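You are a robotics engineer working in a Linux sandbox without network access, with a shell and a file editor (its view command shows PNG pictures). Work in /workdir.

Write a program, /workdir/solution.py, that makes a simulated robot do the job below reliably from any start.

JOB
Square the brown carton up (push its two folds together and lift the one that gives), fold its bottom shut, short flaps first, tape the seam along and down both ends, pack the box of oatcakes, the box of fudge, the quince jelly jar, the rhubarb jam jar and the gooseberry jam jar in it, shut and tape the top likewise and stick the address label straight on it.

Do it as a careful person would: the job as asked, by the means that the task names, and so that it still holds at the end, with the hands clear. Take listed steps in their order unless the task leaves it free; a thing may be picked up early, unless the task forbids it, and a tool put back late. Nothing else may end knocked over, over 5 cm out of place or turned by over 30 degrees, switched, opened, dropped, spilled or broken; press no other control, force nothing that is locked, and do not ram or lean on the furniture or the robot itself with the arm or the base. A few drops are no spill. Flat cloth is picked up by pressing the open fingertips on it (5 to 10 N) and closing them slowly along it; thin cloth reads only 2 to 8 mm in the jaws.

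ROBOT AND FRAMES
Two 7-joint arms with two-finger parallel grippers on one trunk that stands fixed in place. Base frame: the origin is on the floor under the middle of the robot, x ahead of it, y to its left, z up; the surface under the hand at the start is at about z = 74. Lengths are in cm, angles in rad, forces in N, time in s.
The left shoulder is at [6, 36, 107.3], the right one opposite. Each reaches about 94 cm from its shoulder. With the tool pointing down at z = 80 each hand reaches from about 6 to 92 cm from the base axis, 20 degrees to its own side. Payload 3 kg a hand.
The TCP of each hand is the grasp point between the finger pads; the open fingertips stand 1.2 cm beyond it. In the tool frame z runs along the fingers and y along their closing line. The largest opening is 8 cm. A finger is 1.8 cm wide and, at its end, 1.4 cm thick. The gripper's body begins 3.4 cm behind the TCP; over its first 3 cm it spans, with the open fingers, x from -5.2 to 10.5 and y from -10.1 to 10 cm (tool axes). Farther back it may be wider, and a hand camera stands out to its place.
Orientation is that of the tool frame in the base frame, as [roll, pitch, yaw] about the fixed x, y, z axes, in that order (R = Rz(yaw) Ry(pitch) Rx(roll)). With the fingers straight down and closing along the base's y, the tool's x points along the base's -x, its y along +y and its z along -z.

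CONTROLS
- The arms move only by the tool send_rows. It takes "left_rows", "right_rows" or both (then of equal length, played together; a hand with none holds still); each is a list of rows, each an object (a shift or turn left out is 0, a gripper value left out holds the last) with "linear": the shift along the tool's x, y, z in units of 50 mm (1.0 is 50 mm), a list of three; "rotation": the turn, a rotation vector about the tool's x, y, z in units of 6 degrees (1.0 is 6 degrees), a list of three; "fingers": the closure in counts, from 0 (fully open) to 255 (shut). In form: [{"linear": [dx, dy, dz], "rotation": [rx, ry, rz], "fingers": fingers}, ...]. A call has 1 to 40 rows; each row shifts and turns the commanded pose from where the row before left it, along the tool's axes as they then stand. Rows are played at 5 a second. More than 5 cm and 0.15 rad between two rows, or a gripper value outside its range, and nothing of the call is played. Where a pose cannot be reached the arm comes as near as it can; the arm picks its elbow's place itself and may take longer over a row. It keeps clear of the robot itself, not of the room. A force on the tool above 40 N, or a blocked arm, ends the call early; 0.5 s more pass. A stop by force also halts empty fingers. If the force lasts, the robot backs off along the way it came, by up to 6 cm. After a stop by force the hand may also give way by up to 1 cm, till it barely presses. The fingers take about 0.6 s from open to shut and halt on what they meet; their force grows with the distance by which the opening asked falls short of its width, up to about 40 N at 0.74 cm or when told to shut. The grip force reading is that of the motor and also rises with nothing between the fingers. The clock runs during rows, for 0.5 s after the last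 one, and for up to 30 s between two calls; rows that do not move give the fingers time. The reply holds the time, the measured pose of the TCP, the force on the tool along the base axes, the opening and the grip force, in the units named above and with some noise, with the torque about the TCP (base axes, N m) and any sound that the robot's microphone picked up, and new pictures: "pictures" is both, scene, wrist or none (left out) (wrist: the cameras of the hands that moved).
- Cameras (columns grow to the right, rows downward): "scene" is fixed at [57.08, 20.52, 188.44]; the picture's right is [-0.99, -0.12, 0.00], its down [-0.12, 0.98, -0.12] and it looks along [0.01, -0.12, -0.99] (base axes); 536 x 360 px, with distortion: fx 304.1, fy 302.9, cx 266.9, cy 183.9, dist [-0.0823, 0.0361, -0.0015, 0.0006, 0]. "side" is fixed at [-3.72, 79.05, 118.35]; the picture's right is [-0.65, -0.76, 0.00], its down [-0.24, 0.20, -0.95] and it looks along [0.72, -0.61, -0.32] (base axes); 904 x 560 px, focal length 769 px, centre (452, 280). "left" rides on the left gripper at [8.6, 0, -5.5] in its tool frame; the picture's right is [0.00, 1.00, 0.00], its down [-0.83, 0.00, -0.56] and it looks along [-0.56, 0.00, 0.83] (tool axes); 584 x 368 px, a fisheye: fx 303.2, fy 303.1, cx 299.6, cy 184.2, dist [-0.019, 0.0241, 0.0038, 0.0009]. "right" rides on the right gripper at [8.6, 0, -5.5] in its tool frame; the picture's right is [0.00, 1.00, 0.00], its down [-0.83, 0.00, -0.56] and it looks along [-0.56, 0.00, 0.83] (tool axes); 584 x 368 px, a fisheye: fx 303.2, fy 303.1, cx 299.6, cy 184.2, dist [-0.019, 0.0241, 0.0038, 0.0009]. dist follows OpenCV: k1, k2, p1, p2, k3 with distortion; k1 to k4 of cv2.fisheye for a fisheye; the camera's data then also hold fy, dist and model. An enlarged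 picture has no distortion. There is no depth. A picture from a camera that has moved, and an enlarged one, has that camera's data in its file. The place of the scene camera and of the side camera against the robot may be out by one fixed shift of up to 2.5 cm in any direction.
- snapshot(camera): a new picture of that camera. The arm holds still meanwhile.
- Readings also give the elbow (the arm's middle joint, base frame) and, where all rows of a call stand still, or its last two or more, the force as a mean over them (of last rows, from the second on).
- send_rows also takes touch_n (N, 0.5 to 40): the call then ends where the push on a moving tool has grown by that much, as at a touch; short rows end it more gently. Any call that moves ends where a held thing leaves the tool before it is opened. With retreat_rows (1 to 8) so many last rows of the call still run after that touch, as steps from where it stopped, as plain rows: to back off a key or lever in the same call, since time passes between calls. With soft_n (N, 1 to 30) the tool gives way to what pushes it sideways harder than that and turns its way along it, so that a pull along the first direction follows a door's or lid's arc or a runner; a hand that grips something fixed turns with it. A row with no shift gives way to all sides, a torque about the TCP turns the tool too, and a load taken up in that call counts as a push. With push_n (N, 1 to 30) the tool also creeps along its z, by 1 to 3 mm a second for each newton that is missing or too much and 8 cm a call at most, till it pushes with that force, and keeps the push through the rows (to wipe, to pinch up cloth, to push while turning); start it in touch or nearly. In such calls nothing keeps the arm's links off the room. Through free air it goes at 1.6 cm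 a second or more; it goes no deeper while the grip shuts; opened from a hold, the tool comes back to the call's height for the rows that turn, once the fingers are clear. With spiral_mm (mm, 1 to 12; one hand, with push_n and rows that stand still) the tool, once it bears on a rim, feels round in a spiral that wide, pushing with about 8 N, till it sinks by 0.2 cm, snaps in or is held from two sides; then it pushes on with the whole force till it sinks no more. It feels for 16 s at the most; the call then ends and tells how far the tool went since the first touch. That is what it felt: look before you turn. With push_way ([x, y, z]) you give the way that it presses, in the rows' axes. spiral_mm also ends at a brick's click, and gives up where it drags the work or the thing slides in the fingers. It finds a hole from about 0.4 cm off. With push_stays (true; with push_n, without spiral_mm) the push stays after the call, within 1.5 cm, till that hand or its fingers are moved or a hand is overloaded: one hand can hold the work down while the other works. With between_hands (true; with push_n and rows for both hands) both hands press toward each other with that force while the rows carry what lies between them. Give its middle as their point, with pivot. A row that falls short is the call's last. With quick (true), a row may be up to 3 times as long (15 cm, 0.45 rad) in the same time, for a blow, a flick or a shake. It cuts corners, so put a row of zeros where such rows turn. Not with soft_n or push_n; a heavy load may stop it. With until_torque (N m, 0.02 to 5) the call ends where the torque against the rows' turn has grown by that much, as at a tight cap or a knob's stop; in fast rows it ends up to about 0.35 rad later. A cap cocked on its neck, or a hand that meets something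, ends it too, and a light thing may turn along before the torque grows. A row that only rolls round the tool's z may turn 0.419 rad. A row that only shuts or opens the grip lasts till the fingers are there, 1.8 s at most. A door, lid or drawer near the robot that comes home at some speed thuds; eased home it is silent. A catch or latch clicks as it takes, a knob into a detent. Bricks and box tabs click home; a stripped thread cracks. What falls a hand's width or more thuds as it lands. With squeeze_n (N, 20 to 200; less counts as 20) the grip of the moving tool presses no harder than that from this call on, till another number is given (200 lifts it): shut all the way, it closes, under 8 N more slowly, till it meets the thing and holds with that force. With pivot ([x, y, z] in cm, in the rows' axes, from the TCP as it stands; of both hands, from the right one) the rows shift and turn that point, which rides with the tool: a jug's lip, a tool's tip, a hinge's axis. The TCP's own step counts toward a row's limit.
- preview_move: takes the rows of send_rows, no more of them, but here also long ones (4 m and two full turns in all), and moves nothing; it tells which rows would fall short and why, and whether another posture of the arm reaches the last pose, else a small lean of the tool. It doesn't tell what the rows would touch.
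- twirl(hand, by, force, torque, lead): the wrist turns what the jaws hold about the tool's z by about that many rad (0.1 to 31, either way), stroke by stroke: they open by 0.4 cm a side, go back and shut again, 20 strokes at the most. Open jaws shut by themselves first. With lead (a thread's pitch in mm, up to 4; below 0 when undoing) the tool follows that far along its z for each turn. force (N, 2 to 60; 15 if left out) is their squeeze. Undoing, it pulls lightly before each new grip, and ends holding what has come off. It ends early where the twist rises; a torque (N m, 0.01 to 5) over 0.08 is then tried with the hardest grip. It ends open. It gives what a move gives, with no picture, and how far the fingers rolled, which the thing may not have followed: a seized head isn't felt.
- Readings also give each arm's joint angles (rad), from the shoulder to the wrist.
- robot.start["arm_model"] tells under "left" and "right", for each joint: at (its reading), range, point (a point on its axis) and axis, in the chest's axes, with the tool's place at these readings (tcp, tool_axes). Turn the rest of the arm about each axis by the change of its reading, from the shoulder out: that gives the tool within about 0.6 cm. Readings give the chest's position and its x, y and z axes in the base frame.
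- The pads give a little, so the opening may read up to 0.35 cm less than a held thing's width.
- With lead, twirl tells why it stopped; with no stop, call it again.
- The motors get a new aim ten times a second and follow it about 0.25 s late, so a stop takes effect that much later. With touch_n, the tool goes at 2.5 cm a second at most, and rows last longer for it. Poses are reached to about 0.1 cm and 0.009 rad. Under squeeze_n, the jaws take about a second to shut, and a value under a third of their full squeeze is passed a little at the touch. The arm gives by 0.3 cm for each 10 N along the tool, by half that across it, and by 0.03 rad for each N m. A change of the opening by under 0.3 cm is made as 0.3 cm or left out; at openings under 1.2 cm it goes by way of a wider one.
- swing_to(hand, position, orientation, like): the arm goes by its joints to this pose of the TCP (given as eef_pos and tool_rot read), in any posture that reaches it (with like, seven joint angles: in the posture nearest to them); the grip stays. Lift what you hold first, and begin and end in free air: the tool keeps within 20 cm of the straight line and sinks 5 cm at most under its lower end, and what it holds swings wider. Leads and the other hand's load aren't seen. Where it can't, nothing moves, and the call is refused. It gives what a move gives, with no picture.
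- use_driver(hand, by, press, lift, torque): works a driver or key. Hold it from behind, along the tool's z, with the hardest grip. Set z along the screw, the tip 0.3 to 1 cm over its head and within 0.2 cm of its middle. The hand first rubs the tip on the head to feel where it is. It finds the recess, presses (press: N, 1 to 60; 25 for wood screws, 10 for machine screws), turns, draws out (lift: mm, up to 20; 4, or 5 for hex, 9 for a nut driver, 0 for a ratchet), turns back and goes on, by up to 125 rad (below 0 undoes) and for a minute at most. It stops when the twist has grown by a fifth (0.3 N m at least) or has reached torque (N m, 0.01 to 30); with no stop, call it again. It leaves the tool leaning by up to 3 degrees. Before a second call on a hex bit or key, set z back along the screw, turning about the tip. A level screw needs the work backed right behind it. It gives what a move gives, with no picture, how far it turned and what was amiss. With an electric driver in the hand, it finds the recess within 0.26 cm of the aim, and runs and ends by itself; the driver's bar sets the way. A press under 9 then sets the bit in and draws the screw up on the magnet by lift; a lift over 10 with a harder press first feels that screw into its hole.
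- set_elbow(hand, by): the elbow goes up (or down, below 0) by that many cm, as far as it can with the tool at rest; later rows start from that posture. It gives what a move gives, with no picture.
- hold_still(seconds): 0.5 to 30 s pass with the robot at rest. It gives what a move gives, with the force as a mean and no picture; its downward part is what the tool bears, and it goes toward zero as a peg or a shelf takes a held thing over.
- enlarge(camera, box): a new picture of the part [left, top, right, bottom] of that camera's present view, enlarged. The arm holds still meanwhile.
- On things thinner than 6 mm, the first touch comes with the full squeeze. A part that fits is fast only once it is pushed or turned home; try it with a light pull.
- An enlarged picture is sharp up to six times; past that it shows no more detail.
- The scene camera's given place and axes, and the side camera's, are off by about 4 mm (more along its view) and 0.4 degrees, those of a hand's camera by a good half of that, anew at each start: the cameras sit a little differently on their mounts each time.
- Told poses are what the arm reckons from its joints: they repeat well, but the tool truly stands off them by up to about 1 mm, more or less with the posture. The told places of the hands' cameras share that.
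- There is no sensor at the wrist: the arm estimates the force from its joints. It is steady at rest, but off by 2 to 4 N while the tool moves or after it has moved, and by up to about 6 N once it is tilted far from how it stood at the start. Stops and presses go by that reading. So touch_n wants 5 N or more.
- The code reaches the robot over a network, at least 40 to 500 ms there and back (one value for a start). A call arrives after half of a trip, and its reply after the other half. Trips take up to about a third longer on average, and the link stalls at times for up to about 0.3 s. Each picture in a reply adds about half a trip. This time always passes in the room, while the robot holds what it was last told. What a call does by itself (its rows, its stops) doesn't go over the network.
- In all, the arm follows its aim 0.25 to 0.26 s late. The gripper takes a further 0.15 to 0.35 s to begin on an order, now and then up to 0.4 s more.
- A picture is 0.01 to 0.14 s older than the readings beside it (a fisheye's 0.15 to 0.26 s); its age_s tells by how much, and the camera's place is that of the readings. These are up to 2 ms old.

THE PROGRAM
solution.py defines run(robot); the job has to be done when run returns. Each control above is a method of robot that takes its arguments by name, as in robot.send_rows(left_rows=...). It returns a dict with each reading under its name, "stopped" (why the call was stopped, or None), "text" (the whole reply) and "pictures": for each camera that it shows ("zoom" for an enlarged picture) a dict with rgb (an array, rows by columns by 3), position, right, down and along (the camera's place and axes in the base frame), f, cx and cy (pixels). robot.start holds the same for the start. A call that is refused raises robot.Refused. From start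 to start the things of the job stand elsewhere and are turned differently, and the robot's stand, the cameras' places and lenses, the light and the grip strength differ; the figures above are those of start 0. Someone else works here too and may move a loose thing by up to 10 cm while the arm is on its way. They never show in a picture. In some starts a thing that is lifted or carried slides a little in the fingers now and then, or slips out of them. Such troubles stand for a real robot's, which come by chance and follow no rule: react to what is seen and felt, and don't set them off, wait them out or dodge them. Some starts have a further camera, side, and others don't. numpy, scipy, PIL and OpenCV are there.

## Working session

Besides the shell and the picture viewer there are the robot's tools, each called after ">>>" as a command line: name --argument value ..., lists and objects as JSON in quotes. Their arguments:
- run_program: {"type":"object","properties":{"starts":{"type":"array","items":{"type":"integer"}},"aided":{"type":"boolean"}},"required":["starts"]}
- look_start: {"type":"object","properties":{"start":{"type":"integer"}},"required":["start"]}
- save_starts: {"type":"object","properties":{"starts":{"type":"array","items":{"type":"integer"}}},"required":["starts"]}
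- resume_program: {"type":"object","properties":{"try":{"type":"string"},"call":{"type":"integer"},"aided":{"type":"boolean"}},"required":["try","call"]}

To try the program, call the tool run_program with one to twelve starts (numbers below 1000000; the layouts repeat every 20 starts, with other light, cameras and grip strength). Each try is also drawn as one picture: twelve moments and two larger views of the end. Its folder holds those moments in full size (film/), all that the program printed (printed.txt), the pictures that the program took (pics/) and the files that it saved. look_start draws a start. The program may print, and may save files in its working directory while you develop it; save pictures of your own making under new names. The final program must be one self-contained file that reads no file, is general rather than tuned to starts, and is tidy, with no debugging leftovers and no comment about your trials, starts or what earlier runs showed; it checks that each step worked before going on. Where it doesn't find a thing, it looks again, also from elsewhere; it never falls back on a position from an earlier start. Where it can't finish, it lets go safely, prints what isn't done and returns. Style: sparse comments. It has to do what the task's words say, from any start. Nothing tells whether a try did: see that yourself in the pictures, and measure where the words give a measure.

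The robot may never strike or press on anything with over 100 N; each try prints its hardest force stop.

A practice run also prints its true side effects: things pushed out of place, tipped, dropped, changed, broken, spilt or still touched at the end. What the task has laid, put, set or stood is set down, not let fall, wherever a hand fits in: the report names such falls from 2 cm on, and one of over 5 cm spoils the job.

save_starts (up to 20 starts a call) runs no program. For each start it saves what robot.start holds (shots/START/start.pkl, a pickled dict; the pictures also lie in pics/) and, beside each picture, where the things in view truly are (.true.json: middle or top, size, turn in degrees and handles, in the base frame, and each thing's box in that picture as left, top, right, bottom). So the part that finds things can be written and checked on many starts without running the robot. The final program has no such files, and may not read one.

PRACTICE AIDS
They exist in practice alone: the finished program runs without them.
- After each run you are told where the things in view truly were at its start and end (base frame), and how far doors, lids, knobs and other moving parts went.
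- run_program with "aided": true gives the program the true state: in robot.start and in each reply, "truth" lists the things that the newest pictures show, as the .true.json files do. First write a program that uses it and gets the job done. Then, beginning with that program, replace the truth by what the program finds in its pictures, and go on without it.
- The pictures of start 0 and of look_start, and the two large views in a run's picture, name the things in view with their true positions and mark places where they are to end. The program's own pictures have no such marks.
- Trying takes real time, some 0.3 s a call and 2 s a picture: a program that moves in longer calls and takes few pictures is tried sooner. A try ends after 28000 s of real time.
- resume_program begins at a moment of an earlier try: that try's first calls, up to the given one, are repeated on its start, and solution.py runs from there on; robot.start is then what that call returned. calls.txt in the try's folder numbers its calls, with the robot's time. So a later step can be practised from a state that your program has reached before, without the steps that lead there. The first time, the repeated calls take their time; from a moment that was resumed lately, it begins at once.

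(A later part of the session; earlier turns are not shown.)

```bash
cd /workdir && cat src/sight.py
```

```text
# The table as a map with cells of half a centimetre.
CELL = 0.5
MAP = np.stack(np.meshgrid(np.arange(15, 110, CELL), np.arange(-85, 85, CELL), [0.0], indexing="ij"), -1)[:, :, 0]


def ramp(value, start, end):
    return np.clip((value - start) / (end - start), 0, 1)


def blur(image, sigma):
    return cv2.GaussianBlur(image.astype(np.float32), (0, 0), sigma)


class View:
    """A hand camera's picture without distortion, its colours taken relative to the table's."""
    LENS = np.array([[290.0, 0, 400], [0, 290.0, 230], [0, 0, 1]])

    def __init__(self, picture, cast=(0.0, 0.0), fingers=False):
        self.eye = vec(*picture["position"])
        self.axes = np.array([picture[k] for k in ("right", "down", "along")], float)
        lens = np.array([[picture["f"], 0, picture["cx"]], [0, picture.get("fy", picture["f"]), picture["cy"]], [0, 0, 1]])
        model = cv2.fisheye if picture.get("model") == "fisheye" else cv2
        maps = model.initUndistortRectifyMap(lens, vec(*picture.get("dist", [0] * 4)), np.eye(3), self.LENS,
                                             (800, 430 if fingers else 315), cv2.CV_32FC1)
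        rgb = picture["rgb"].astype(np.float32)
        self.known = cv2.remap(np.ones(rgb.shape[:2], np.float32), *maps, cv2.INTER_LINEAR) > 0.99
        r, g, b = np.log(cv2.remap(blur(rgb, 0.7), *maps, cv2.INTER_LINEAR, borderMode=cv2.BORDER_REPLICATE) + 6).transpose(2, 0, 1)
        self.warm, self.green, self.light = r - b - cast[0], g - (r + b) / 2 - cast[1], (r + g + b) / 3

    def project(self, points):
        seen = (points - self.eye) @ (self.LENS @ self.axes).T
        return np.clip(seen[..., :2] / np.maximum(seen[..., 2:], 1e-3), -3000, 3000)

    def ground(self, layer, height):
        """The layer as it would lie on the map at that height; NaN where it is not seen."""
        at = self.project(MAP + Z * height).astype(np.float32)
        layer = np.where(self.known, blur(layer, 1), np.nan).astype(np.float32)
        return cv2.remap(layer, at[..., 0], at[..., 1], cv2.INTER_NEAREST, borderValue=np.nan)

    def outline(self, solids):
        """Mask of the convex solids and the part of the picture that it covers."""
        at = self.project(solids)
        size = self.known.shape[::-1]
        low = np.clip(at.min((0, 1)) - 8, 0, np.subtract(size, 1)).astype(int)
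        high = np.clip(at.max((0, 1)) + 9, low + 1, size).astype(int)
        mask = np.zeros((high - low)[::-1], np.uint8)
        for corners in ((at - low) * 16).astype(np.int32):
            cv2.fillConvexPoly(mask, cv2.convexHull(corners), 1, cv2.LINE_8, 4)
        return mask, (slice(low[1], high[1]), slice(low[0], high[0]))

    def hide(self, solids):
        solids = solids[((solids - self.eye) @ self.axes[2]).min(1) > 3]
        if len(solids):
            mask, part = self.outline(solids)
            self.known[part] &= mask == 0

    def stripe(self, point, across):
        """How much redder the colour is about the point than beside the width of the tape."""
        offsets = vec(-1.5, -1, -0.5, 0.5, 1, 1.5, -5, -4.4, -3.8, 3.8, 4.4, 5)
        at = self.project(point + across * offsets[:, None]).astype(np.float32)
        red = np.where(self.known, blur(self.warm / 2 - self.green, 1), np.nan)
        red = cv2.remap(red, at[None, :, 0], at[None, :, 1], cv2.INTER_NEAREST, borderValue=np.nan)[0]
        return np.nan_to_num(np.median(red[:6]) - np.median(red[6:]))

    # How much each pixel looks like a material, from 0 to 1.

    def hue(self, angle, spread, least, full):
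        warm = self.warm - 0.15
        off = np.abs(wrap(np.degrees(np.arctan2(self.green, warm)) - angle))
        return ramp(off, spread * 1.3, spread * 0.7) * ramp(np.hypot(warm, self.green), least, full)

    def table(self):
        return ramp(np.hypot(self.warm, self.green * 2), 0.12, 0.06)

    def card(self):
        return ramp(self.warm, 0.12, 0.5) * ramp(np.abs(self.green - 0.07 * self.warm), 0.13, 0.06)

    def red(self):
        return self.hue(-24, 12, 0.2, 0.7)

    def deep_red(self):
        return self.red() * ramp(self.warm - 0.62 * cv2.dilate(self.warm * self.red(), np.ones((15, 15))), 0, 0.3)

    def gold(self):
        return self.hue(19, 7.5, 0.1, 0.3)

    def leaf(self):
        return ramp(self.green - 0.4 * np.abs(self.warm), 0.06, 0.2)

    def purple(self):
        return self.hue(-123, 30, 0.1, 0.25)

    def blue(self):
        return self.hue(182, 20, 0.3, 0.55)

    def paper(self):
        light = cv2.morphologyEx(self.light, cv2.MORPH_CLOSE, np.ones((7, 7)))
        brightest = cv2.dilate(blur(light, 2), np.ones((41, 41)))
        return ramp(light - brightest, -0.55, -0.15) * ramp(np.hypot(self.warm - 0.15, self.green), 0.4, 0.25)


def overlay(views, colour, height):
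    """The mean of what the views show at each cell of the map."""
    layers = np.array([v.ground(colour(v), height) for v in views])
    return np.nansum(layers, 0) / np.maximum(np.isfinite(layers).sum(0), 1)


def table_cast(picture):
    """The table is the bluest large surface in front of the robot."""
    view = View(picture)
    area = (MAP[..., 0] > 45) & (MAP[..., 0] < 72) & (np.abs(MAP[..., 1]) < 55)
    colours = np.array([view.ground(layer, TABLE)[area] for layer in (view.warm, view.green)]).T
    colours = colours[np.isfinite(colours[:, 0])]
    low, high = np.percentile(colours[:, 0], [8, 28])
    return np.median(colours[(colours[:, 0] >= low) & (colours[:, 0] <= high)], 0)


def table_edge(views):
    share = overlay(views, View.table, TABLE)[:, np.abs(MAP[0, :, 1]) < 50].mean(1)
    rise = [share[i:i + 6].mean() - share[max(i - 6, 0):i].mean() - 0.5 * share[:i].mean() for i in range(1, 100)]
    return MAP[1 + int(np.argmax(rise)), 0, 0]


# Shapes are arrays of convex solids, each given by its corners.

def block(low, high):
    return np.array([[(x, y, z) for x in (low[0], high[0]) for y in (low[1], high[1]) for z in (low[2], high[2])]], float)


def drum(radius, bottom, top, x=0.0, y=0.0):
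    return np.array([[vec(x, y, z) + way(a) * radius for a in range(0, 360, 20) for z in (bottom, top)]])


def join(*shapes):
    most = max(s.shape[1] for s in shapes)
    return np.concatenate([s[:, np.arange(most) % s.shape[1]] for s in shapes])


def posed(shape, x, y, heading, z=0.0):
    c, s = cos(heading), sin(heading)
    return shape @ np.array([[c, s, 0], [-s, c, 0], [0, 0, 1]]) + (x, y, z)


def carton_shape(corner, upper, lower):
    """The standing carton about its middle; upper and lower are the angles of the flaps: far, left, near, right."""
    slant = way(corner) * 7
    corners = [X * 10 - slant, X * 10 + slant, slant - X * 10, -slant - X * 10]
    plates = []
    for i in range(4):
        a, b = corners[i], corners[(i + 1) % 4]
        run = (b - a) / (20 if i % 2 else 14)
        out = vec(run[1], -run[0], 0)
        plates.append((a - Z * 4.8, b - a, Z * 9.6, out * 0.35))
        for up, angle in ((Z, upper[i]), (-Z, lower[i])):
            plates.append((a + run * 0.25 + up * (4.8 if i % 2 else 4.45), b - a - run * 0.5,
                           (up * cos(angle) - out * sin(angle)) * 7, (out * cos(angle) + up * sin(angle)) * 0.35))
    return np.c_[np.ones(8), block((0, 0, 0), (1, 1, 1))[0]] @ np.array(plates)


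STRAIGHT, CLOSED = (0,) * 4, (90,) * 4


def lying_shape(corner):
    """The open carton on its long wall, its openings along x."""
    return carton_shape(corner, STRAIGHT, STRAIGHT) @ np.array([-Y, Z, -X]) + Z * (TABLE + 0.35 + 7 * sin(corner))


class Fit:
    """The values for which a shape's outline best matches a colour in the views."""

    def __init__(self, views, colour, shape, guesses, spreads, scales=(0, 5, 2), stiff=0.0):
        self.views, self.shape = views, shape
        self.colours = [colour(v).astype(np.float32) for v in views]
        self.values, spreads = None, vec(*spreads)
        self.random = np.random.default_rng(0)
        for scale in scales:
            if scale:
                layers = [self.contrast(v, c, scale) for v, c in zip(views, self.colours)]
            else:
                layers = [(c - 0.2 - 0.8 * v.table() * (1 - c)) * v.known for v, c in zip(views, self.colours)]
            if self.values is None:
                self.values = first = vec(*max(guesses, key=lambda guess: self.score(layers, guess)))

            def merit(values):
                return self.score(layers, values) - (scale or 10) * np.sum(stiff * np.abs(values - first))
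            self.climb(merit, np.diag(spreads * (scale or 10) / 10)[spreads > 0])
        self.merit = self.score(layers, self.values)
        self.measure()

    @staticmethod
    def contrast(view, colour, scale):
        weight = view.known.astype(np.float32)
        return (colour - blur(colour * weight, scale) / np.maximum(blur(weight, scale), 1e-3)) * weight

    def score(self, layers, values):
        solids = self.shape(*values)
        outlines = [view.outline(solids) for view in self.views]
        return sum(float((layer[part] * mask).sum()) for layer, (mask, part) in zip(layers, outlines))

    def climb(self, merit, basis):
        """An evolution strategy: the cloud of trial values moves to its best members and takes their shape."""
        size, best = len(basis), (merit(self.values), self.values)
        middle, spread = np.zeros(size), np.eye(size)
        for _ in range(4 + size):
            trials = self.random.multivariate_normal(middle, spread, 8 + 4 * size)
            merits = np.array([merit(self.values + t @ basis) for t in trials])
            elite = trials[np.argsort(-merits)[:2 + size]]
            best = max(best, (merits.max(), self.values + elite[0] @ basis), key=lambda pair: pair[0])
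            spread = 0.4 * spread + 0.6 * (elite - middle).T @ (elite - middle) / len(elite)
            middle = elite.mean(0)
        last = self.values + middle @ basis
        self.values = last if merit(last) >= best[0] else best[1]

    def measure(self):
        """Shares of the colour within and around the outline, and of bare table within it."""
        sums = np.zeros(5)
        for view, colour in zip(self.views, self.colours):
            mask, part = view.outline(self.shape(*self.values))
            inner = cv2.erode(mask, np.ones((3, 3))) * view.known[part]
            rim = (cv2.dilate(mask, np.ones((15, 15))) - cv2.dilate(mask, np.ones((5, 5)))) * view.known[part]
            sums += [inner.sum(), rim.sum(), (colour[part] * inner).sum(), (colour[part] * rim).sum(), (view.table()[part] * inner).sum()]
        self.pixels = sums[0]
        self.inside, self.around, self.bare = sums[2:] / np.maximum(sums[[0, 1, 0]], 1)


def within(point, reach):
    return np.linalg.norm(MAP[..., :2] - point[:2], axis=-1) < reach


def seek(layer, size, allowed, fit, good):
    """Try the fit where patches of that size stand out on the map; None if it is nowhere good."""
    patch, surround = (cv2.blur(layer.astype(np.float32), (int(s / CELL) | 1,) * 2) for s in (size, 2.2 * size))
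    merit = np.where(allowed, blur(patch - 0.7 * surround, 1), 0)
    for _ in range(3):
        if merit.max() < 0.1:
            break
        spot = MAP[np.unravel_index(np.argmax(merit), merit.shape)]
        found = fit(*spot[:2])
        if good(found):
            return found
        merit[within(spot, size)] = 0
    return None


def find_flat(views, allowed):
    flat = lying_shape(2)

    def fit(x, y):
        guesses = [(x, y + dy, a) for dy in (-6, -3, 0, 3, 6) for a in range(-40, 41, 10)]
        return Fit(views, View.card, lambda *pose: posed(flat, *pose), guesses, (1.5, 1.5, 5))
    layer = overlay(views, lambda v: v.card() * ramp(v.warm, 0.76, 0.68), TABLE + 0.8)
    return seek(layer, 22, allowed, fit, lambda f: f.inside > 0.9 and f.around < 0.35)


# The tape gun's red hub and handle, about the middle of the roll.
GUN = join(drum(3.7, 5.1, 5.4), block((-19, -3.75, 1.15), (-5.8, -1.65, 4.65)))


def find_gun(views, allowed):
    def fit(x, y):
        guesses = [(x, y, a) for a in range(-180, 180, 6)]
        return Fit(views, View.red, lambda *pose: posed(GUN, *pose, TABLE), guesses, (0.8, 0.8, 3))
    return seek(overlay(views, View.red, TABLE + 5.3), 6.5, allowed, fit, lambda f: f.inside > 0.8 and f.around < 0.15)


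def handle_in_grip(view, position, axes):
    """The front end of the gun's handle in the tool frame, and its pivot about the pads, from how wide it looks."""
    eye, (_, down, along) = (view.eye - position) @ axes, view.axes @ axes
    focal, (column, middle) = view.LENS[0, 0], view.LENS[:2, 2].astype(int)

    def ray(row):
        return along + down * (row - middle) / focal
    red = cv2.morphologyEx(((view.green < -0.1) & (view.warm > 0.3)).astype(np.uint8), cv2.MORPH_OPEN, np.ones((5, 5)))
    parts = cv2.connectedComponents(red)[1]
    handle = parts == 1 + np.bincount(parts[200:290, column - 15:column + 30].ravel(), minlength=2)[1:].argmax()
    points = [eye + ray(row) * 2.1 * focal / handle[row].sum() for row in range(150, 300, 4) if handle[row].sum() > 30]
    if len(points) < 15:
        raise Slip("the tape gun is not in the fingers as it should be")
    dx, dz, x, z = cv2.fitLine(np.float32(points)[:, ::2].copy(), cv2.DIST_L1, 0, 0.01, 0.01).ravel()
    normal = vec(-dz, 0, dx) * np.sign(dx)
    centre = int(np.nonzero(handle[200:290])[1].mean())
    last = ray(290 + np.argmax(np.r_[view.green[290:, centre - 10:centre + 10].mean(1), 0] > -0.04))
    end = eye + last * ((vec(x, 0, z) - eye) @ normal - 0.5) / (last @ normal)
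    return end * (1, 0, 1), math.degrees(math.asin(normal[0]))


LABEL, LABEL_HEIGHT = block((-5.7, -3.8, 0), (5.7, 3.8, 0)), 81.5


def find_label(views, allowed, height=LABEL_HEIGHT):
    def fit(x, y):
        guesses = [(x + dx, y, a) for dx in (-2, -1, 0, 1, 2) for a in range(-45, 46, 9)]
        return Fit(views, View.paper, lambda *pose: posed(LABEL, *pose, height), guesses, (0.8, 0.8, 4), (10, 5, 2))
    light = overlay(views, lambda v: v.light, height)
    standing_out = ramp(light - cv2.morphologyEx(light, cv2.MORPH_OPEN, np.ones((21, 21))), 0.2, 0.9)
    layer = standing_out * overlay(views, View.paper, height)
    return seek(layer, 8, allowed, fit, lambda f: f.inside > 0.75 and f.around < 0.35)


class Item:
    """A box, known by the colour around its top, or a jar, known by its lid."""

    def __init__(self, name, tint, height, length=None):
        self.name, self.tint, self.height, self.length = name, tint, height, length
        self.pose, self.packed = None, False

    def shape(self, extent):
        """The extent is how far the colour shows down a box's sides, or out to a lid's rim."""
        if self.length:
            return block((-self.length / 2, -2, self.height - np.clip(extent, 1.5, self.height)), (self.length / 2, 2, self.height))
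        return drum(extent, self.height - 0.8, self.height)

    def colour(self, view):
        colour = cv2.morphologyEx(self.tint(view).astype(np.float32), cv2.MORPH_OPEN, np.ones((3, 3)))
        if self.length:
            size = int(min(1500 / (view.eye[2] - 80), 120)) | 1
            joined = cv2.morphologyEx(((colour > 0.5) & view.known).astype(np.uint8), cv2.MORPH_CLOSE, np.ones((size, size)))
            for contour in cv2.findContours(joined, cv2.RETR_EXTERNAL, cv2.CHAIN_APPROX_SIMPLE)[0]:
                cv2.fillConvexPoly(colour, cv2.convexHull(contour), 1.0)
        return colour

    def find(self, views, allowed, floor=74.4):
        def fit(x, y):
            turns = range(0, 180, 12) if self.length else [0]
            guesses = [(x + dx, y + dy, a, extent) for dx in (-1, 0, 1) for dy in (-1, 0, 1) for a in turns
                       for extent in ((2, 4, 5.5) if self.length else (1.9,))]
            return Fit(views, self.colour, lambda x, y, heading, extent: posed(self.shape(extent), x, y, heading, floor),
                       guesses, (0.6, 0.6, 5, 1) if self.length else (0.6, 0.6, 0, 0.1), (8, 4, 2))
        return seek(overlay(views, self.colour, floor + self.height - 0.5), 5 if self.length else 3.5, allowed, fit,
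                    lambda f: f.inside > 0.75 and f.around < 0.3 and (self.length or 1.4 < f.values[3] < 2.4))


def the_items():
    return [Item("box of oatcakes", View.blue, 6.0, 10.0), Item("box of fudge", View.purple, 5.5, 7.5),
            Item("quince jelly jar", View.gold, 6.2), Item("rhubarb jam jar", View.deep_red, 6.2),
            Item("gooseberry jam jar", View.leaf, 6.2)]


def footprint(solids, margin=0.0):
    cells = np.zeros(MAP.shape[:2], np.uint8)
    for corners in ((solids[..., :2] - MAP[0, 0, :2]) / CELL * 16).astype(np.int32):
        cv2.fillConvexPoly(cells, cv2.convexHull(corners[:, ::-1].copy()), 1, cv2.LINE_8, 4)
    return distances(cells) <= margin


def distances(cells):
    return cv2.distanceTransform((cells == 0).astype(np.uint8), cv2.DIST_L2, cv2.DIST_MASK_PRECISE) * CELL


def lookup(layer, points):
    at = np.clip(np.round((points[..., :2] - MAP[0, 0, :2]) / CELL).astype(int), 0, np.subtract(MAP.shape[:2], 1))
    return layer[at[..., 0], at[..., 1]]


def occupied(views, edge, carton):
    """Cells where no view shows the table or the flat carton, and those of them that show neither wood nor tape gun."""
    def shows(colour):
        return np.nan_to_num([v.ground(colour(v), TABLE) for v in views]).max(0) > 0.5

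    def solid(cells):
        return cv2.morphologyEx(cells.astype(np.uint8), cv2.MORPH_OPEN, np.ones((3, 3))) > 0
    taken = solid(~shows(View.table) & (MAP[..., 0] > edge + 1) & ~footprint(carton, 1.0))
    return taken, solid(taken & ~shows(lambda v: ramp(v.warm, 0.3, 0.4)))
```

```bash
cd /workdir && sed -n 1,470p src/job.py
```

```text
# Points of the hand, in the tool frame.
TIP = vec(0, 0, 1.2)
BLOCK = vec(-5.25, 0, -4.6)
FINGER = 0.9
HAND = join(block((-1.2, -5.5, -3.4), (1.2, 5.5, 1.2)), block((-5.3, -10.2, -12), (3.3, 10.2, -3.4)),
            block((3, -2.5, -10), (11.5, 2.5, -5)), drum(6, -28, -12))
HAND_POINTS = np.array([(x, y, z) for x0, x1, width, z in ((0, 0, 4.4, 0.6), (-3, 3, 10.2, -3.4), (-5.3, -5.3, 3, -4.6), (6, 11.5, 2.5, -5),
                                                          (-4, 4, 10.2, -9), (-6, 6, 6, -15), (-6, 6, 6, -22))
                        for x in np.linspace(x0, x1, 3) for y in np.linspace(-width, width, 9)])

# Height of the long flaps' hinges when the carton stands bottom up, and upright.
BOTTOM_UP, UPRIGHT = 90.7, 83.8

# The tape gun's grip and roller, about the middle of its roll on the table.
GUN_GRIP = vec(-7.7, -2.6, 4.25)
GUN_ROLLER = vec(10.45, -6.1, 2.9)
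GUN_NOSE = drum(1.3, 0, 5.4, *GUN_ROLLER[:2])[0]
HANDLE_END = vec(-17.3, -2.7, 2.9)
FEEDER = block((-5.7, -6, 0), (8.5, 6, 0))


def rectangle(x0, x1, y0, y1):
    """Points along its sides."""
    return np.array([(x, y, 0) for x in np.linspace(x0, x1, int((x1 - x0) / 2) + 2)
                     for y in np.linspace(y0, y1, int((y1 - y0) / 2) + 2) if x in (x0, x1) or y in (y0, y1)])


class Job:
    def __init__(self, robot):
        self.arms = Arms(robot)
        self.cast, self.mount = {}, {h: np.zeros(3) for h in SIDE}
        self.edge = self.to_any = self.to_tall = self.to_roll = None
        self.centre, self.heading, self.corner, self.spot = np.zeros(3), 0.0, 2.0, None
        self.items = the_items()
        self.gun = self.gun_home = self.gripped = self.hold = self.taping = self.label = None
        self.put_back = {}
        self.gun_away = self.laid = self.label_held = self.label_laid = False

    # The carton's frame: x along the seam away from the robot, y to the left, z as in the base.

    @property
    def along(self):
        return way(self.heading)

    @property
    def left(self):
        return way(self.heading + 90)

    def at(self, x, y, z):
        return self.centre + self.along * x + self.left * y + Z * z

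    def out(self, hand):
        return self.left * SIDE[hand]

    def ready(self, *hands, side=13.0, height=114.0, tilt=12.0):
        """Rise, and take up a fresh posture from which the camera sees the carton."""
        arms = self.arms
        low = [h for h in hands if arms.aim[h][0][2] < 105]
        if low:
            arms.move({h: [arms.shifted(h, Z * (106 - arms.aim[h][0][2]))] for h in low})
        for hand in hands:
            arms.swing(hand, (self.at(0, side * SIDE[hand], height), leaning(self.out(hand), tilt)))

    def aside(self, hand, side=24):
        self.arms.go(hand, (self.at(0, side * SIDE[hand], 112), leaning(self.out(hand), 20), None))

    def both(self, pose, values, **options):
        return self.arms.move({h: [pose(h, *np.atleast_1d(v)) for v in values] for h in SIDE}, **options)

    def release(self, hand, opening):
        self.put_back.pop(hand, None)
        self.arms.grip(hand, opening)

    def lower_and_release(self, hand):
        arms = self.arms
        arms.go(hand, arms.shifted(hand, X * max(self.edge + 8 - arms.aim[hand][0][0], 0)), step=2)
        arms.go(hand, arms.shifted(hand, Z * (TABLE + 2 - arms.aim[hand][0][2])), step=1.0, touch_n=7)
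        self.release(hand, arms.width(hand) + 2.5)

    def holds(self, hand):
        return hand in self.put_back and self.arms.note(self.arms.robot.hold_still(seconds=2))[hand + "_width"] > 0.12

    def let_go(self):
        """Set down what the hands hold and take them up out of the way."""
        arms = self.arms
        for hand in ("right", "left"):
            with suppress(Trouble):
                if self.holds(hand):
                    self.put_back[hand]()
            with suppress(Trouble):
                if self.holds(hand):
                    self.lower_and_release(hand)
            self.put_back.pop(hand, None)
            with suppress(Trouble):
                position, axes = arms.aim[hand]
                if position[2] < 104:
                    back = position - axes[:, 2] * 5
                    arms.go(hand, (back, axes, None), (vec(*back[:2], max(back[2], 106)), axes, None), step=2.5)

    def persist(self, step, tries=7):
        """Each step starts by looking, so it can be tried again from whatever state it left."""
        for _ in range(tries - 1):
            try:
                return step()
            except Trouble:
                self.let_go()
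        return step()

    # Looking.

    def look(self, *hands, fingers=False):
        views = []
        for hand in hands:
            picture = dict(self.arms.robot.snapshot(camera=hand)["pictures"][hand])
            picture["position"] = vec(*picture["position"]) + self.arms.pose(hand)[1] @ self.mount[hand]
            if hand not in self.cast:
                self.cast[hand] = table_cast(picture)
            views.append(View(picture, self.cast[hand], fingers))
            position, axes = self.arms.pose("left" if hand == "right" else "right")
            views[-1].hide(HAND @ axes.T + position)
        return views

    def survey(self):
        arms = self.arms

        def lookout(hand, x, y):
            return vec(x, y * SIDE[hand], 118), leaning(-X, -15), OPEN
        arms.move({h: [arms.shifted(h, Z * 8 - X * 2, OPEN)] for h in SIDE})
        for hand in ("right", "left"):
            arms.swing(hand, lookout(hand, 42, 24))
        self.edge = table_edge(self.look(*SIDE))
        for x, y in ((19, 24), (14, 34), (25, 18)):
            arms.move({h: [lookout(h, self.edge + x, y)] for h in SIDE})
            views = self.look(*SIDE)
            on_table = (MAP[..., 0] > self.edge) & (MAP[..., 0] < self.edge + 55)
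            flat = find_flat(views, on_table)
            if flat is None:
                continue
            left = MAP[..., 1] > flat.values[1]
            gun, label = find_gun(views[1:], on_table & ~left), find_label(views[1:], on_table & ~left)
            items = [item.find(views[:1], on_table & left) for item in self.items]
            if gun and label and all(items):
                break
        else:
            raise Trouble("not all things were found")
        self.place_carton(flat.values)
        self.gun, self.label = gun.values, label.values
        for item, found in zip(self.items, items):
            item.pose = found.values[:3]
        taken, tall = occupied(views, self.edge, flat.shape(*flat.values))
        tall |= footprint(join(posed(FEEDER, *self.label), *[posed(i.shape(2.4), *i.pose) for i in self.items]))
        self.to_any, self.to_tall = distances(taken | tall), distances(tall)
        self.to_roll = distances(tall | footprint(posed(drum(5.4, 0, 0), *self.gun)))

    def calibrate(self):
        """Two looks from opposite sides show how far each hand's camera sits off its told place."""
        jar = min((i for i in self.items if not i.length), key=lambda i: i.pose[0])
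        things = {"left": (jar.pose, 60, jar.find), "right": (self.gun, 175, find_gun)}
        seen = {h: [] for h in SIDE}
        for turn in (0, 180):
            for hand, (pose, heading, find) in things.items():
                self.arms.swing(hand, (vec(*pose[:2], 104), leaning(way(heading + turn))))
                seen[hand].append(find(self.look(hand), within(pose, 4)))
        for hand, (first, second) in seen.items():
            if first and second and np.linalg.norm((second.values - first.values)[:2]) < 1.8:
                self.mount[hand] = leaning(way(things[hand][1])).T @ vec(*(second.values - first.values)[:2] / 2, 0)

    def place_carton(self, values):
        self.centre, self.heading = vec(*values[:2], 0), values[2]

    def fit_carton(self, views, shape, forms, spreads, wide):
        shifts = np.arange(-12, 13, 3) if wide else [0]
        turns = range(-75, 91, 15) if wide else [0]
        guesses = [(self.centre[0] + dx, self.centre[1] + dy, self.heading + turn, *form)
                   for dx in shifts for dy in shifts for turn in turns for form in forms]
        return Fit(views, View.card, lambda x, y, heading, *form: posed(shape(*form), x, y, heading),
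                   guesses, (1, 1, 4, *spreads), (0, 10, 5, 2) if wide else (10, 5, 2),
                   vec(0, 0, 0, *[2 / s ** 1.3 for s in spreads]))

    def see(self, *states, hands=tuple(SIDE)):
        """Find the carton. A state is a shape, likely values of it and their spreads; the best one and its values are returned."""
        views = self.look(*hands)
        for wide in (False, True):
            fits = [self.fit_carton(views, *state, wide) for state in states]
            best = max(fits, key=lambda fit: fit.merit)
            if best.around < (0.45 if best.bare < 0.02 else 0.12) and best.bare < 0.08:
                self.place_carton(best.values)
                return fits.index(best), best.values[3:]
        raise Trouble("the carton is not as it should be")

    def lying(self):
        return lying_shape, [[self.corner]], [4]

    def standing(self, level, *forms):
        """A form gives the angles of the upper flaps: short and long, or far, left, near and right."""
        def shape(corner, *flaps):
            return carton_shape(corner, flaps, STRAIGHT if level == BOTTOM_UP else CLOSED) + Z * (level - 4.8)
        return shape, [(self.corner, *np.resize(form, 4)) for form in forms], [4, 12, 8, 12, 8]

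    def see_flaps(self, level, *forms, hands=tuple(SIDE)):
        self.corner, *flaps = self.see(self.standing(level, *forms), hands=hands)[1]
        return flaps

    # Squaring up.

    def room_to_square(self):
        """The nearest pose of the flat carton that leaves room for both hands beside its folds."""
        carton = rectangle(-11.8, 11.8, -17, 17)
        parts = [(self.to_any, np.r_[carton, rectangle(-4, 4, -19.5, 19.5)]),
                 (self.to_tall, np.r_[rectangle(-12, 12, 17, 25), rectangle(-2.5, 2.5, 17, 32)]),
                 (self.to_roll, np.r_[rectangle(-10.4, 10.4, -22, -17), rectangle(-2.5, 2.5, -30, -17)])]
        shifts = np.array([(x, y, 0) for x in range(-20, 9) for y in range(-15, 16)], float)
        spots = self.centre + shifts
        plans = []
        for heading in [*range(-30, 6, 5), min(max(self.heading, -30), 5)]:
            turn = heading - self.heading
            room = [lookup(layer, spots[:, None] + posed(points, 0, 0, heading)).min(1) for layer, points in parts]
            room += [lookup(self.to_any, self.centre + shifts[:, None] * t + posed(carton, 0, 0, self.heading + turn * t)).min(1) + 1.5
                     for t in (0.3, 0.65)]
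            room.append(spots[:, 0] + posed(rectangle(-4.8, 4.8, -3, 17), 0, 0, heading)[:, 0].min() - self.edge - 1)
            room.append(np.linalg.norm(spots - way(heading + 90) * 21.5 - (6, -36, 0), axis=1) - 26)
            reach = np.maximum(np.abs(spots[:, 0] - 7 * sin(heading) - 50) - 12, 0)
            merit = np.minimum(np.min(room, 0), 2.4) - 0.2 * reach - 0.02 * np.linalg.norm(shifts, axis=1) - 0.01 * abs(heading + 5)
            plans.append((merit.max(), *spots[merit.argmax(), :2], heading))
        return vec(*max(plans)[1:])

    def slide_flat(self, target):
        start = vec(*self.centre[:2], self.heading)

        def press(hand, share, height):
            pose = start + (target - start) * share
            out = way(pose[2] + 90 * SIDE[hand])
            return placed(vec(*pose[:2], TABLE + 1.1 - 0.13 * SIDE[hand] + height) + out * 7, leaning(out), TIP, OPEN)
        self.both(press, [(0, 12), (0, 1)])
        self.both(press, [(0, -0.25)], step=0.5)
        self.both(press, [(t, -0.25) for t in np.linspace(0, 1, 7)], step=0.8, turn=0.05)
        self.both(press, [(1, 1), (1, 12)])
        self.place_carton(target)

    def push_folds(self):
        """The left fold is held while the right one is pushed towards it and lifted, and then bent over to stay."""
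        arms = self.arms
        base = self.centre + self.left * 7 * cos(self.corner)

        def finger(hand, y, z, tilt):
            return placed(base + self.left * y + Z * (TABLE + z), leaning(self.out(hand), tilt), TIP - X * FINGER, 4.9)

        def push(hand, angle, clear=0, rise=0):
            if hand == "left":
                return finger(hand, 10 + clear - np.interp(angle, [8, 30, 70], [0.7, 0.5, 0.2]),
                              np.interp(angle, [15, 60], [0.3, 0.9]) + rise, np.interp(angle, [15, 60], [7, 28]))
            radius = 14 - np.interp(angle, [8, 30, 71, 85, 90, 120], [0.7, 0.5, 0.5, 0.9, 0.8, 0.1])
            return finger(hand, -10 - radius * cos(angle) - clear, np.interp(angle, [90, 120], [0.38, 0.58]) + radius * sin(angle) + rise, 7)
        start = max(self.corner, 2)
        self.both(push, [(start, -3, 13), (start, 2, 4), (start, 2, 1.5)])
        self.both(push, [(start, 2, 0), (start, 0, 0)], step=0.4)
        self.both(push, np.linspace(start, 85, 13)[1:], step=0.6)
        arms.go("left", push("left", 85, 1.2, 0.2), finger("left", 12, 12, 25), finger("left", 25, 22, 15), step=2)
        arms.go("right", *[push("right", a) for a in (94, 102, 110, 120, 130, 135)], step=0.7)
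        arms.go("right", *[push("right", a, 0, 0.2) for a in (125, 110, 100)], push("right", 100, 0, 8), step=1.0)
        self.corner = 83
        self.centre = base - self.left * 7 * cos(self.corner)

    def square_up(self):
        for _ in range(6):
            flat = self.corner < 20
            self.ready(*SIDE, **(dict(side=11, height=108, tilt=-5) if flat else {}))
            self.corner, = self.see((lying_shape, [[self.corner], [2], [45], [83]], [4]))[1]
            if self.corner > 72:
                return
            target = self.room_to_square()
            if self.corner < 12 and np.abs((target - (*self.centre[:2], self.heading)) * (1, 1, 0.3)).max() > 1.2:
                self.slide_flat(target)
            else:
                self.push_folds()
        raise Trouble("the carton does not open")

    def work_spot(self):
        spots = np.array([(x, y, 0) for x in np.arange(self.edge + 11.5, self.edge + 25, 0.5) for y in range(-10, 20)])
        parts = [(self.to_any, rectangle(-11, 15, -9, 9)), (self.to_roll, rectangle(-10, 9, -18.5, 18.5))]
        room = [lookup(layer, spots[:, None] + points).min(1) for layer, points in parts]
        room += [np.hypot(spots[:, 0] - 33.3, spots[:, 1] + 14) - 23.5, spots[:, 0] - 44]
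        return spots[np.argmax(-np.exp(-np.array(room) / 1.5).sum(0) - 0.002 * np.abs(spots[:, 0] - 55))]

    def pinch_flap(self):
        if not 0.15 < self.arms.grip("right", SHUT) < 0.6:
            self.arms.grip("right", 4.2)
            raise Trouble("the flap was missed")
        self.put_back["right"] = lambda: self.lower_and_release("right")

    def tip_up(self):
        """Lift the lying carton by a bottom flap and stand it on its top flaps."""
        arms = self.arms
        grip = vec(-9.3, -7 * cos(self.corner), 7 * sin(self.corner) + 0.17)

        def hold(middle, heading, pitch, back=0, opening=None):
            turn = rot(Z, heading) @ rot(Y, pitch)
            return middle + turn @ (grip - X * back), turn @ frame(X, -Y), opening
        middle, heading, spot = self.at(0, 0, TABLE + 0.35 + 7 * sin(self.corner)), self.heading, self.spot
        self.aside("left", 30)
        arms.swing("right", hold(middle + Z * 18, heading, 35, 5))
        arms.go("right", hold(middle + Z * 8, heading, 0, 5.5, 4.2), hold(middle, heading, 0, 5.5, 4.2))
        arms.go("right", hold(middle, heading, 0, 0, 4.2), step=1.5)
        self.pinch_flap()
        high = middle + Z * 8
        arms.go("right", hold(high, heading, 0), step=2)
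        arms.go("right", *[hold(high + (spot + Z * 89.5 - high) * t, heading, 90 * t) for t in np.linspace(0, 1, 13)[1:]],
                *[hold(spot + Z * 89.5, h, 90) for h in np.linspace(heading, -90, 9)[1:]], hold(spot + Z * 87, -90, 90), step=2)
        arms.go("right", hold(spot + Z * 85.85, -90, 90), step=0.5)
        self.release("right", 4.2)
        arms.go("right", arms.shifted("right", Z * 8))
        self.centre, self.heading = spot, 0.0

    def carry_to_spot(self, level):
        """Move the standing carton by its right long flap. True if that was needed."""
        arms = self.arms
        if np.linalg.norm(self.centre - self.spot) < 2.5 and abs(self.heading) < 7:
            return False
        grip = vec(-7 * cos(self.corner), -7 * sin(self.corner) - 0.17, level + 4.8)

        def hold(share, height, opening=None):
            heading = self.heading * (1 - share)
            middle = self.centre + (self.spot - self.centre) * share
            return middle + rot(Z, heading) @ grip + Z * height, leaning(-way(heading)), opening
        self.aside("left", 30)
        arms.swing("right", hold(0, 14))
        arms.go("right", hold(0, 5, 4.2))
        arms.go("right", hold(0, 0, 4.2), step=1.5)
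        self.pinch_flap()
        arms.go("right", *[hold(share, 2) for share in np.linspace(0, 1, 9)], step=1.5)
        arms.go("right", hold(1, 0), step=0.5)
        self.release("right", 4.2)
        arms.go("right", hold(1, 8))
        self.centre, self.heading = self.spot, 0.0
        return True

    def stand_bottom_up(self):
        self.spot = self.work_spot()
        for _ in range(4):
            self.ready(*SIDE)
            stands, (self.corner, *_) = self.see(self.lying(), self.standing(BOTTOM_UP, (0, 0)))
            if not stands:
                self.tip_up()
            elif not self.carry_to_spot(BOTTOM_UP):
                return
        raise Trouble("the carton does not stay on end")

    # Flaps. An angle is 0 when the flap stands in line with its wall and 90 when it is shut.

    @staticmethod
    def flap_axes(out, angle):
        """Directions from the hinge to the free edge, and out of the flap's outer face."""
        return Z * cos(angle) - out * sin(angle), out * cos(angle) + Z * sin(angle)

    def edge_press(self, hinge, out, angle, tilt, depth, axes=None, opening=4.2):
        """The rubber ends of the fingers bear on the free edge, which keeps the light carton from sliding."""
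        up, face = self.flap_axes(out, angle)
        axes = leaning(out, tilt) if axes is None else axes
        half = FINGER if opening else 1.4
        lateral = out * cos(tilt) - Z * sin(tilt)
        if angle + tilt <= 90:
            return placed(hinge + up * (7 - depth) + face * 0.35 - lateral * 0.17, axes, TIP, opening)
        return placed(hinge + up * (7.17 - depth - half) + face * 0.35 - lateral * half, axes, TIP, opening)

    def face_push(self, hinge, out, angle, tilt):
        up, face = self.flap_axes(out, angle)
        return placed(hinge + up * 5.6 + face * (0.35 + FINGER * abs(cos(angle + tilt))), leaning(out, tilt), TIP, 4.2)

    def crease_short_flap(self, level, end, start):
        """Bend it well past shut, so that it springs back only halfway."""
        arms = self.arms
        axes = leaning(self.left)

        def press(angle, depth):
            return self.edge_press(self.at(10 * end, 2, level - 0.35), self.along * end, angle, 0, depth, axes, SHUT)
        angles = [start] + [a for a in (4, 8, 14, 20, 28, 36, 45, 55, 65, 78, 90, 98, 106) if a > start]
        arms.go("left", press(start, -4), press(start, -1))
        arms.go("left", *[press(a, np.interp(a, [20, 60], [0.35, 0.1])) for a in angles], step=0.6)
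        arms.go("left", *[press(a, 0) for a in (95, 80, 65, 50, 35)], (self.at(5 * end, 2, level + 12), axes, None), step=1.5)

    def fold_long_flaps(self, level, start):
        """The left hand keeps the short flaps down until the right flap lies on them; the right hand keeps that one down."""
        arms = self.arms
        axes = leaning(self.left)

        def fold(hand, angles):
            hinge, out = self.at(-4 * SIDE[hand], 7 * SIDE[hand], level), self.out(hand)
            if abs(start[hand]) > 20:
                return [self.face_push(hinge, out, a, np.interp(a, [-60, 20], [35, 45])) for a in angles]
            return [self.edge_press(hinge, out, a, np.interp(a, [0, 37], [23, 45]), 0.45) for a in angles]

        def begin(hand, last):
            out = self.out(hand)
            if abs(start[hand]) > 20:
                first = fold(hand, [min(max(start[hand] - 15, -85), last)])[0]
                arms.go(hand, (first[0] + out * 4 + Z * 10, *first[1:]), (first[0] + out * 3.5, *first[1:]))
                arms.go(hand, *fold(hand, np.linspace(min(max(start[hand] - 15, -85), last), last, 14)), step=1.0)
            else:
                angles = np.linspace(start[hand] * (abs(start[hand]) > 7), last, 9)
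                first = fold(hand, angles)[0]
                arms.go(hand, (first[0] + Z * 5, *first[1:]), (first[0] + Z * 1.4, *first[1:]))
                arms.go(hand, *fold(hand, angles), step=0.6)

        def pin(x, y, height, heading, tilt=45):
            return self.pin(self.at(x, y, level + 0.35 + height), heading, tilt, 4.2)

        if max(start.values()) < 25:
            arms.go("left", (self.at(0, 3.7, level + 12), axes, OPEN), (self.at(0, 3.7, level + 7), axes, OPEN))
            arms.go("left", (self.at(0, 3.7, level + 1.1), axes, OPEN), step=1.5)
            begin("right", 41)
            arms.go("left", (self.at(0, 3.9, level + 5), axes, OPEN), (self.at(0, 4.2, level + 9.5), axes, OPEN),
                    (self.at(0, 10, level + 13), axes, 4.2), step=2)
        else:
            begin("right", 41)
        arms.go("right", *fold("right", [48, 55, 65, 75, 85]), pin(4, -1.7, -0.5, -90), step=0.8)
        begin("left", 52)
        arms.go("left", *fold("left", [65, 75, 82]), pin(-4, 2.3, 0.6, 90), pin(-4, 2.3, 0.6, 90, 20), step=0.8)
        self.hold_seam(level)
        arms.go("right", pin(4, -3, 2, -90), pin(4, -12, 12, -90), step=2)

    def hold_seam(self, level):
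        """The left hand on the seam's near end, one finger on each long flap."""
        def pin(height):
            return self.pin(self.at(-4.8, 0.5, level + 0.35 + height), 130, 15, 4.2)
        self.arms.go("left", pin(0.6), pin(-0.3), step=0.4, turn=0.09)
        self.arms.go("left", pin(-0.7), step=0.2)

    def pin(self, point, heading, tilt, opening):
        """The lower edges of the slanted fingertips at `point`."""
        return placed(point, leaning(way(self.heading + heading), tilt), TIP + X * FINGER, opening)

    def shut(self, level):
        """Ends with the left hand holding the flaps down."""
        open_ = -72 if level == UPRIGHT else 0
        forms = [(0, open_), (55, open_), (55, open_, 55, 45), (55, 45), (90, 90)]
        for _ in range(3):
            self.ready(*SIDE)
            far, left, near, right = self.see_flaps(level, *forms)
            self.aside("right")
            if max(left, right) > 25 or min(far, near) > 35:
                break
            for end, angle in ((-1, near), (1, far)):
                if angle <= 35:
                    self.crease_short_flap(level, end, angle * (abs(angle) > 8))
        else:
            raise Trouble("the short flaps do not stay bent")
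        if min(left, right) > 72:
            self.arms.go("left", *[self.pin(self.at(-4.8, 0.5, level + z), 130, 15, 4.2) for z in (12, 2)])
            self.hold_seam(level)
        else:
            self.fold_long_flaps(level, {"left": left, "right": right})
        self.check_shut(level)

    def check_shut(self, level):
        self.ready("right", side=20, height=110)
        if min(self.see_flaps(level, (90, 90), (55, 45), (55, 45, 55, 90), hands=["right"])[1::2]) < 68:
            raise Trouble("the flaps sprang open")

    # Tape.

    @staticmethod
    def gun_grip(pose, height=0.0, opening=None):
        return posed(GUN_GRIP, *pose, TABLE + height), leaning(-way(pose[2])), opening

    def gun_axes(self, lean):
        """Nose down, the handle leaning towards the robot."""
        return rot(self.left, -lean) @ np.column_stack([-Z, self.along, -self.left])

    def holding(self, roller, axes, hold=None):
        """The hand's pose for a pose of the gun; the hold is the hand's pose on the gun."""
```

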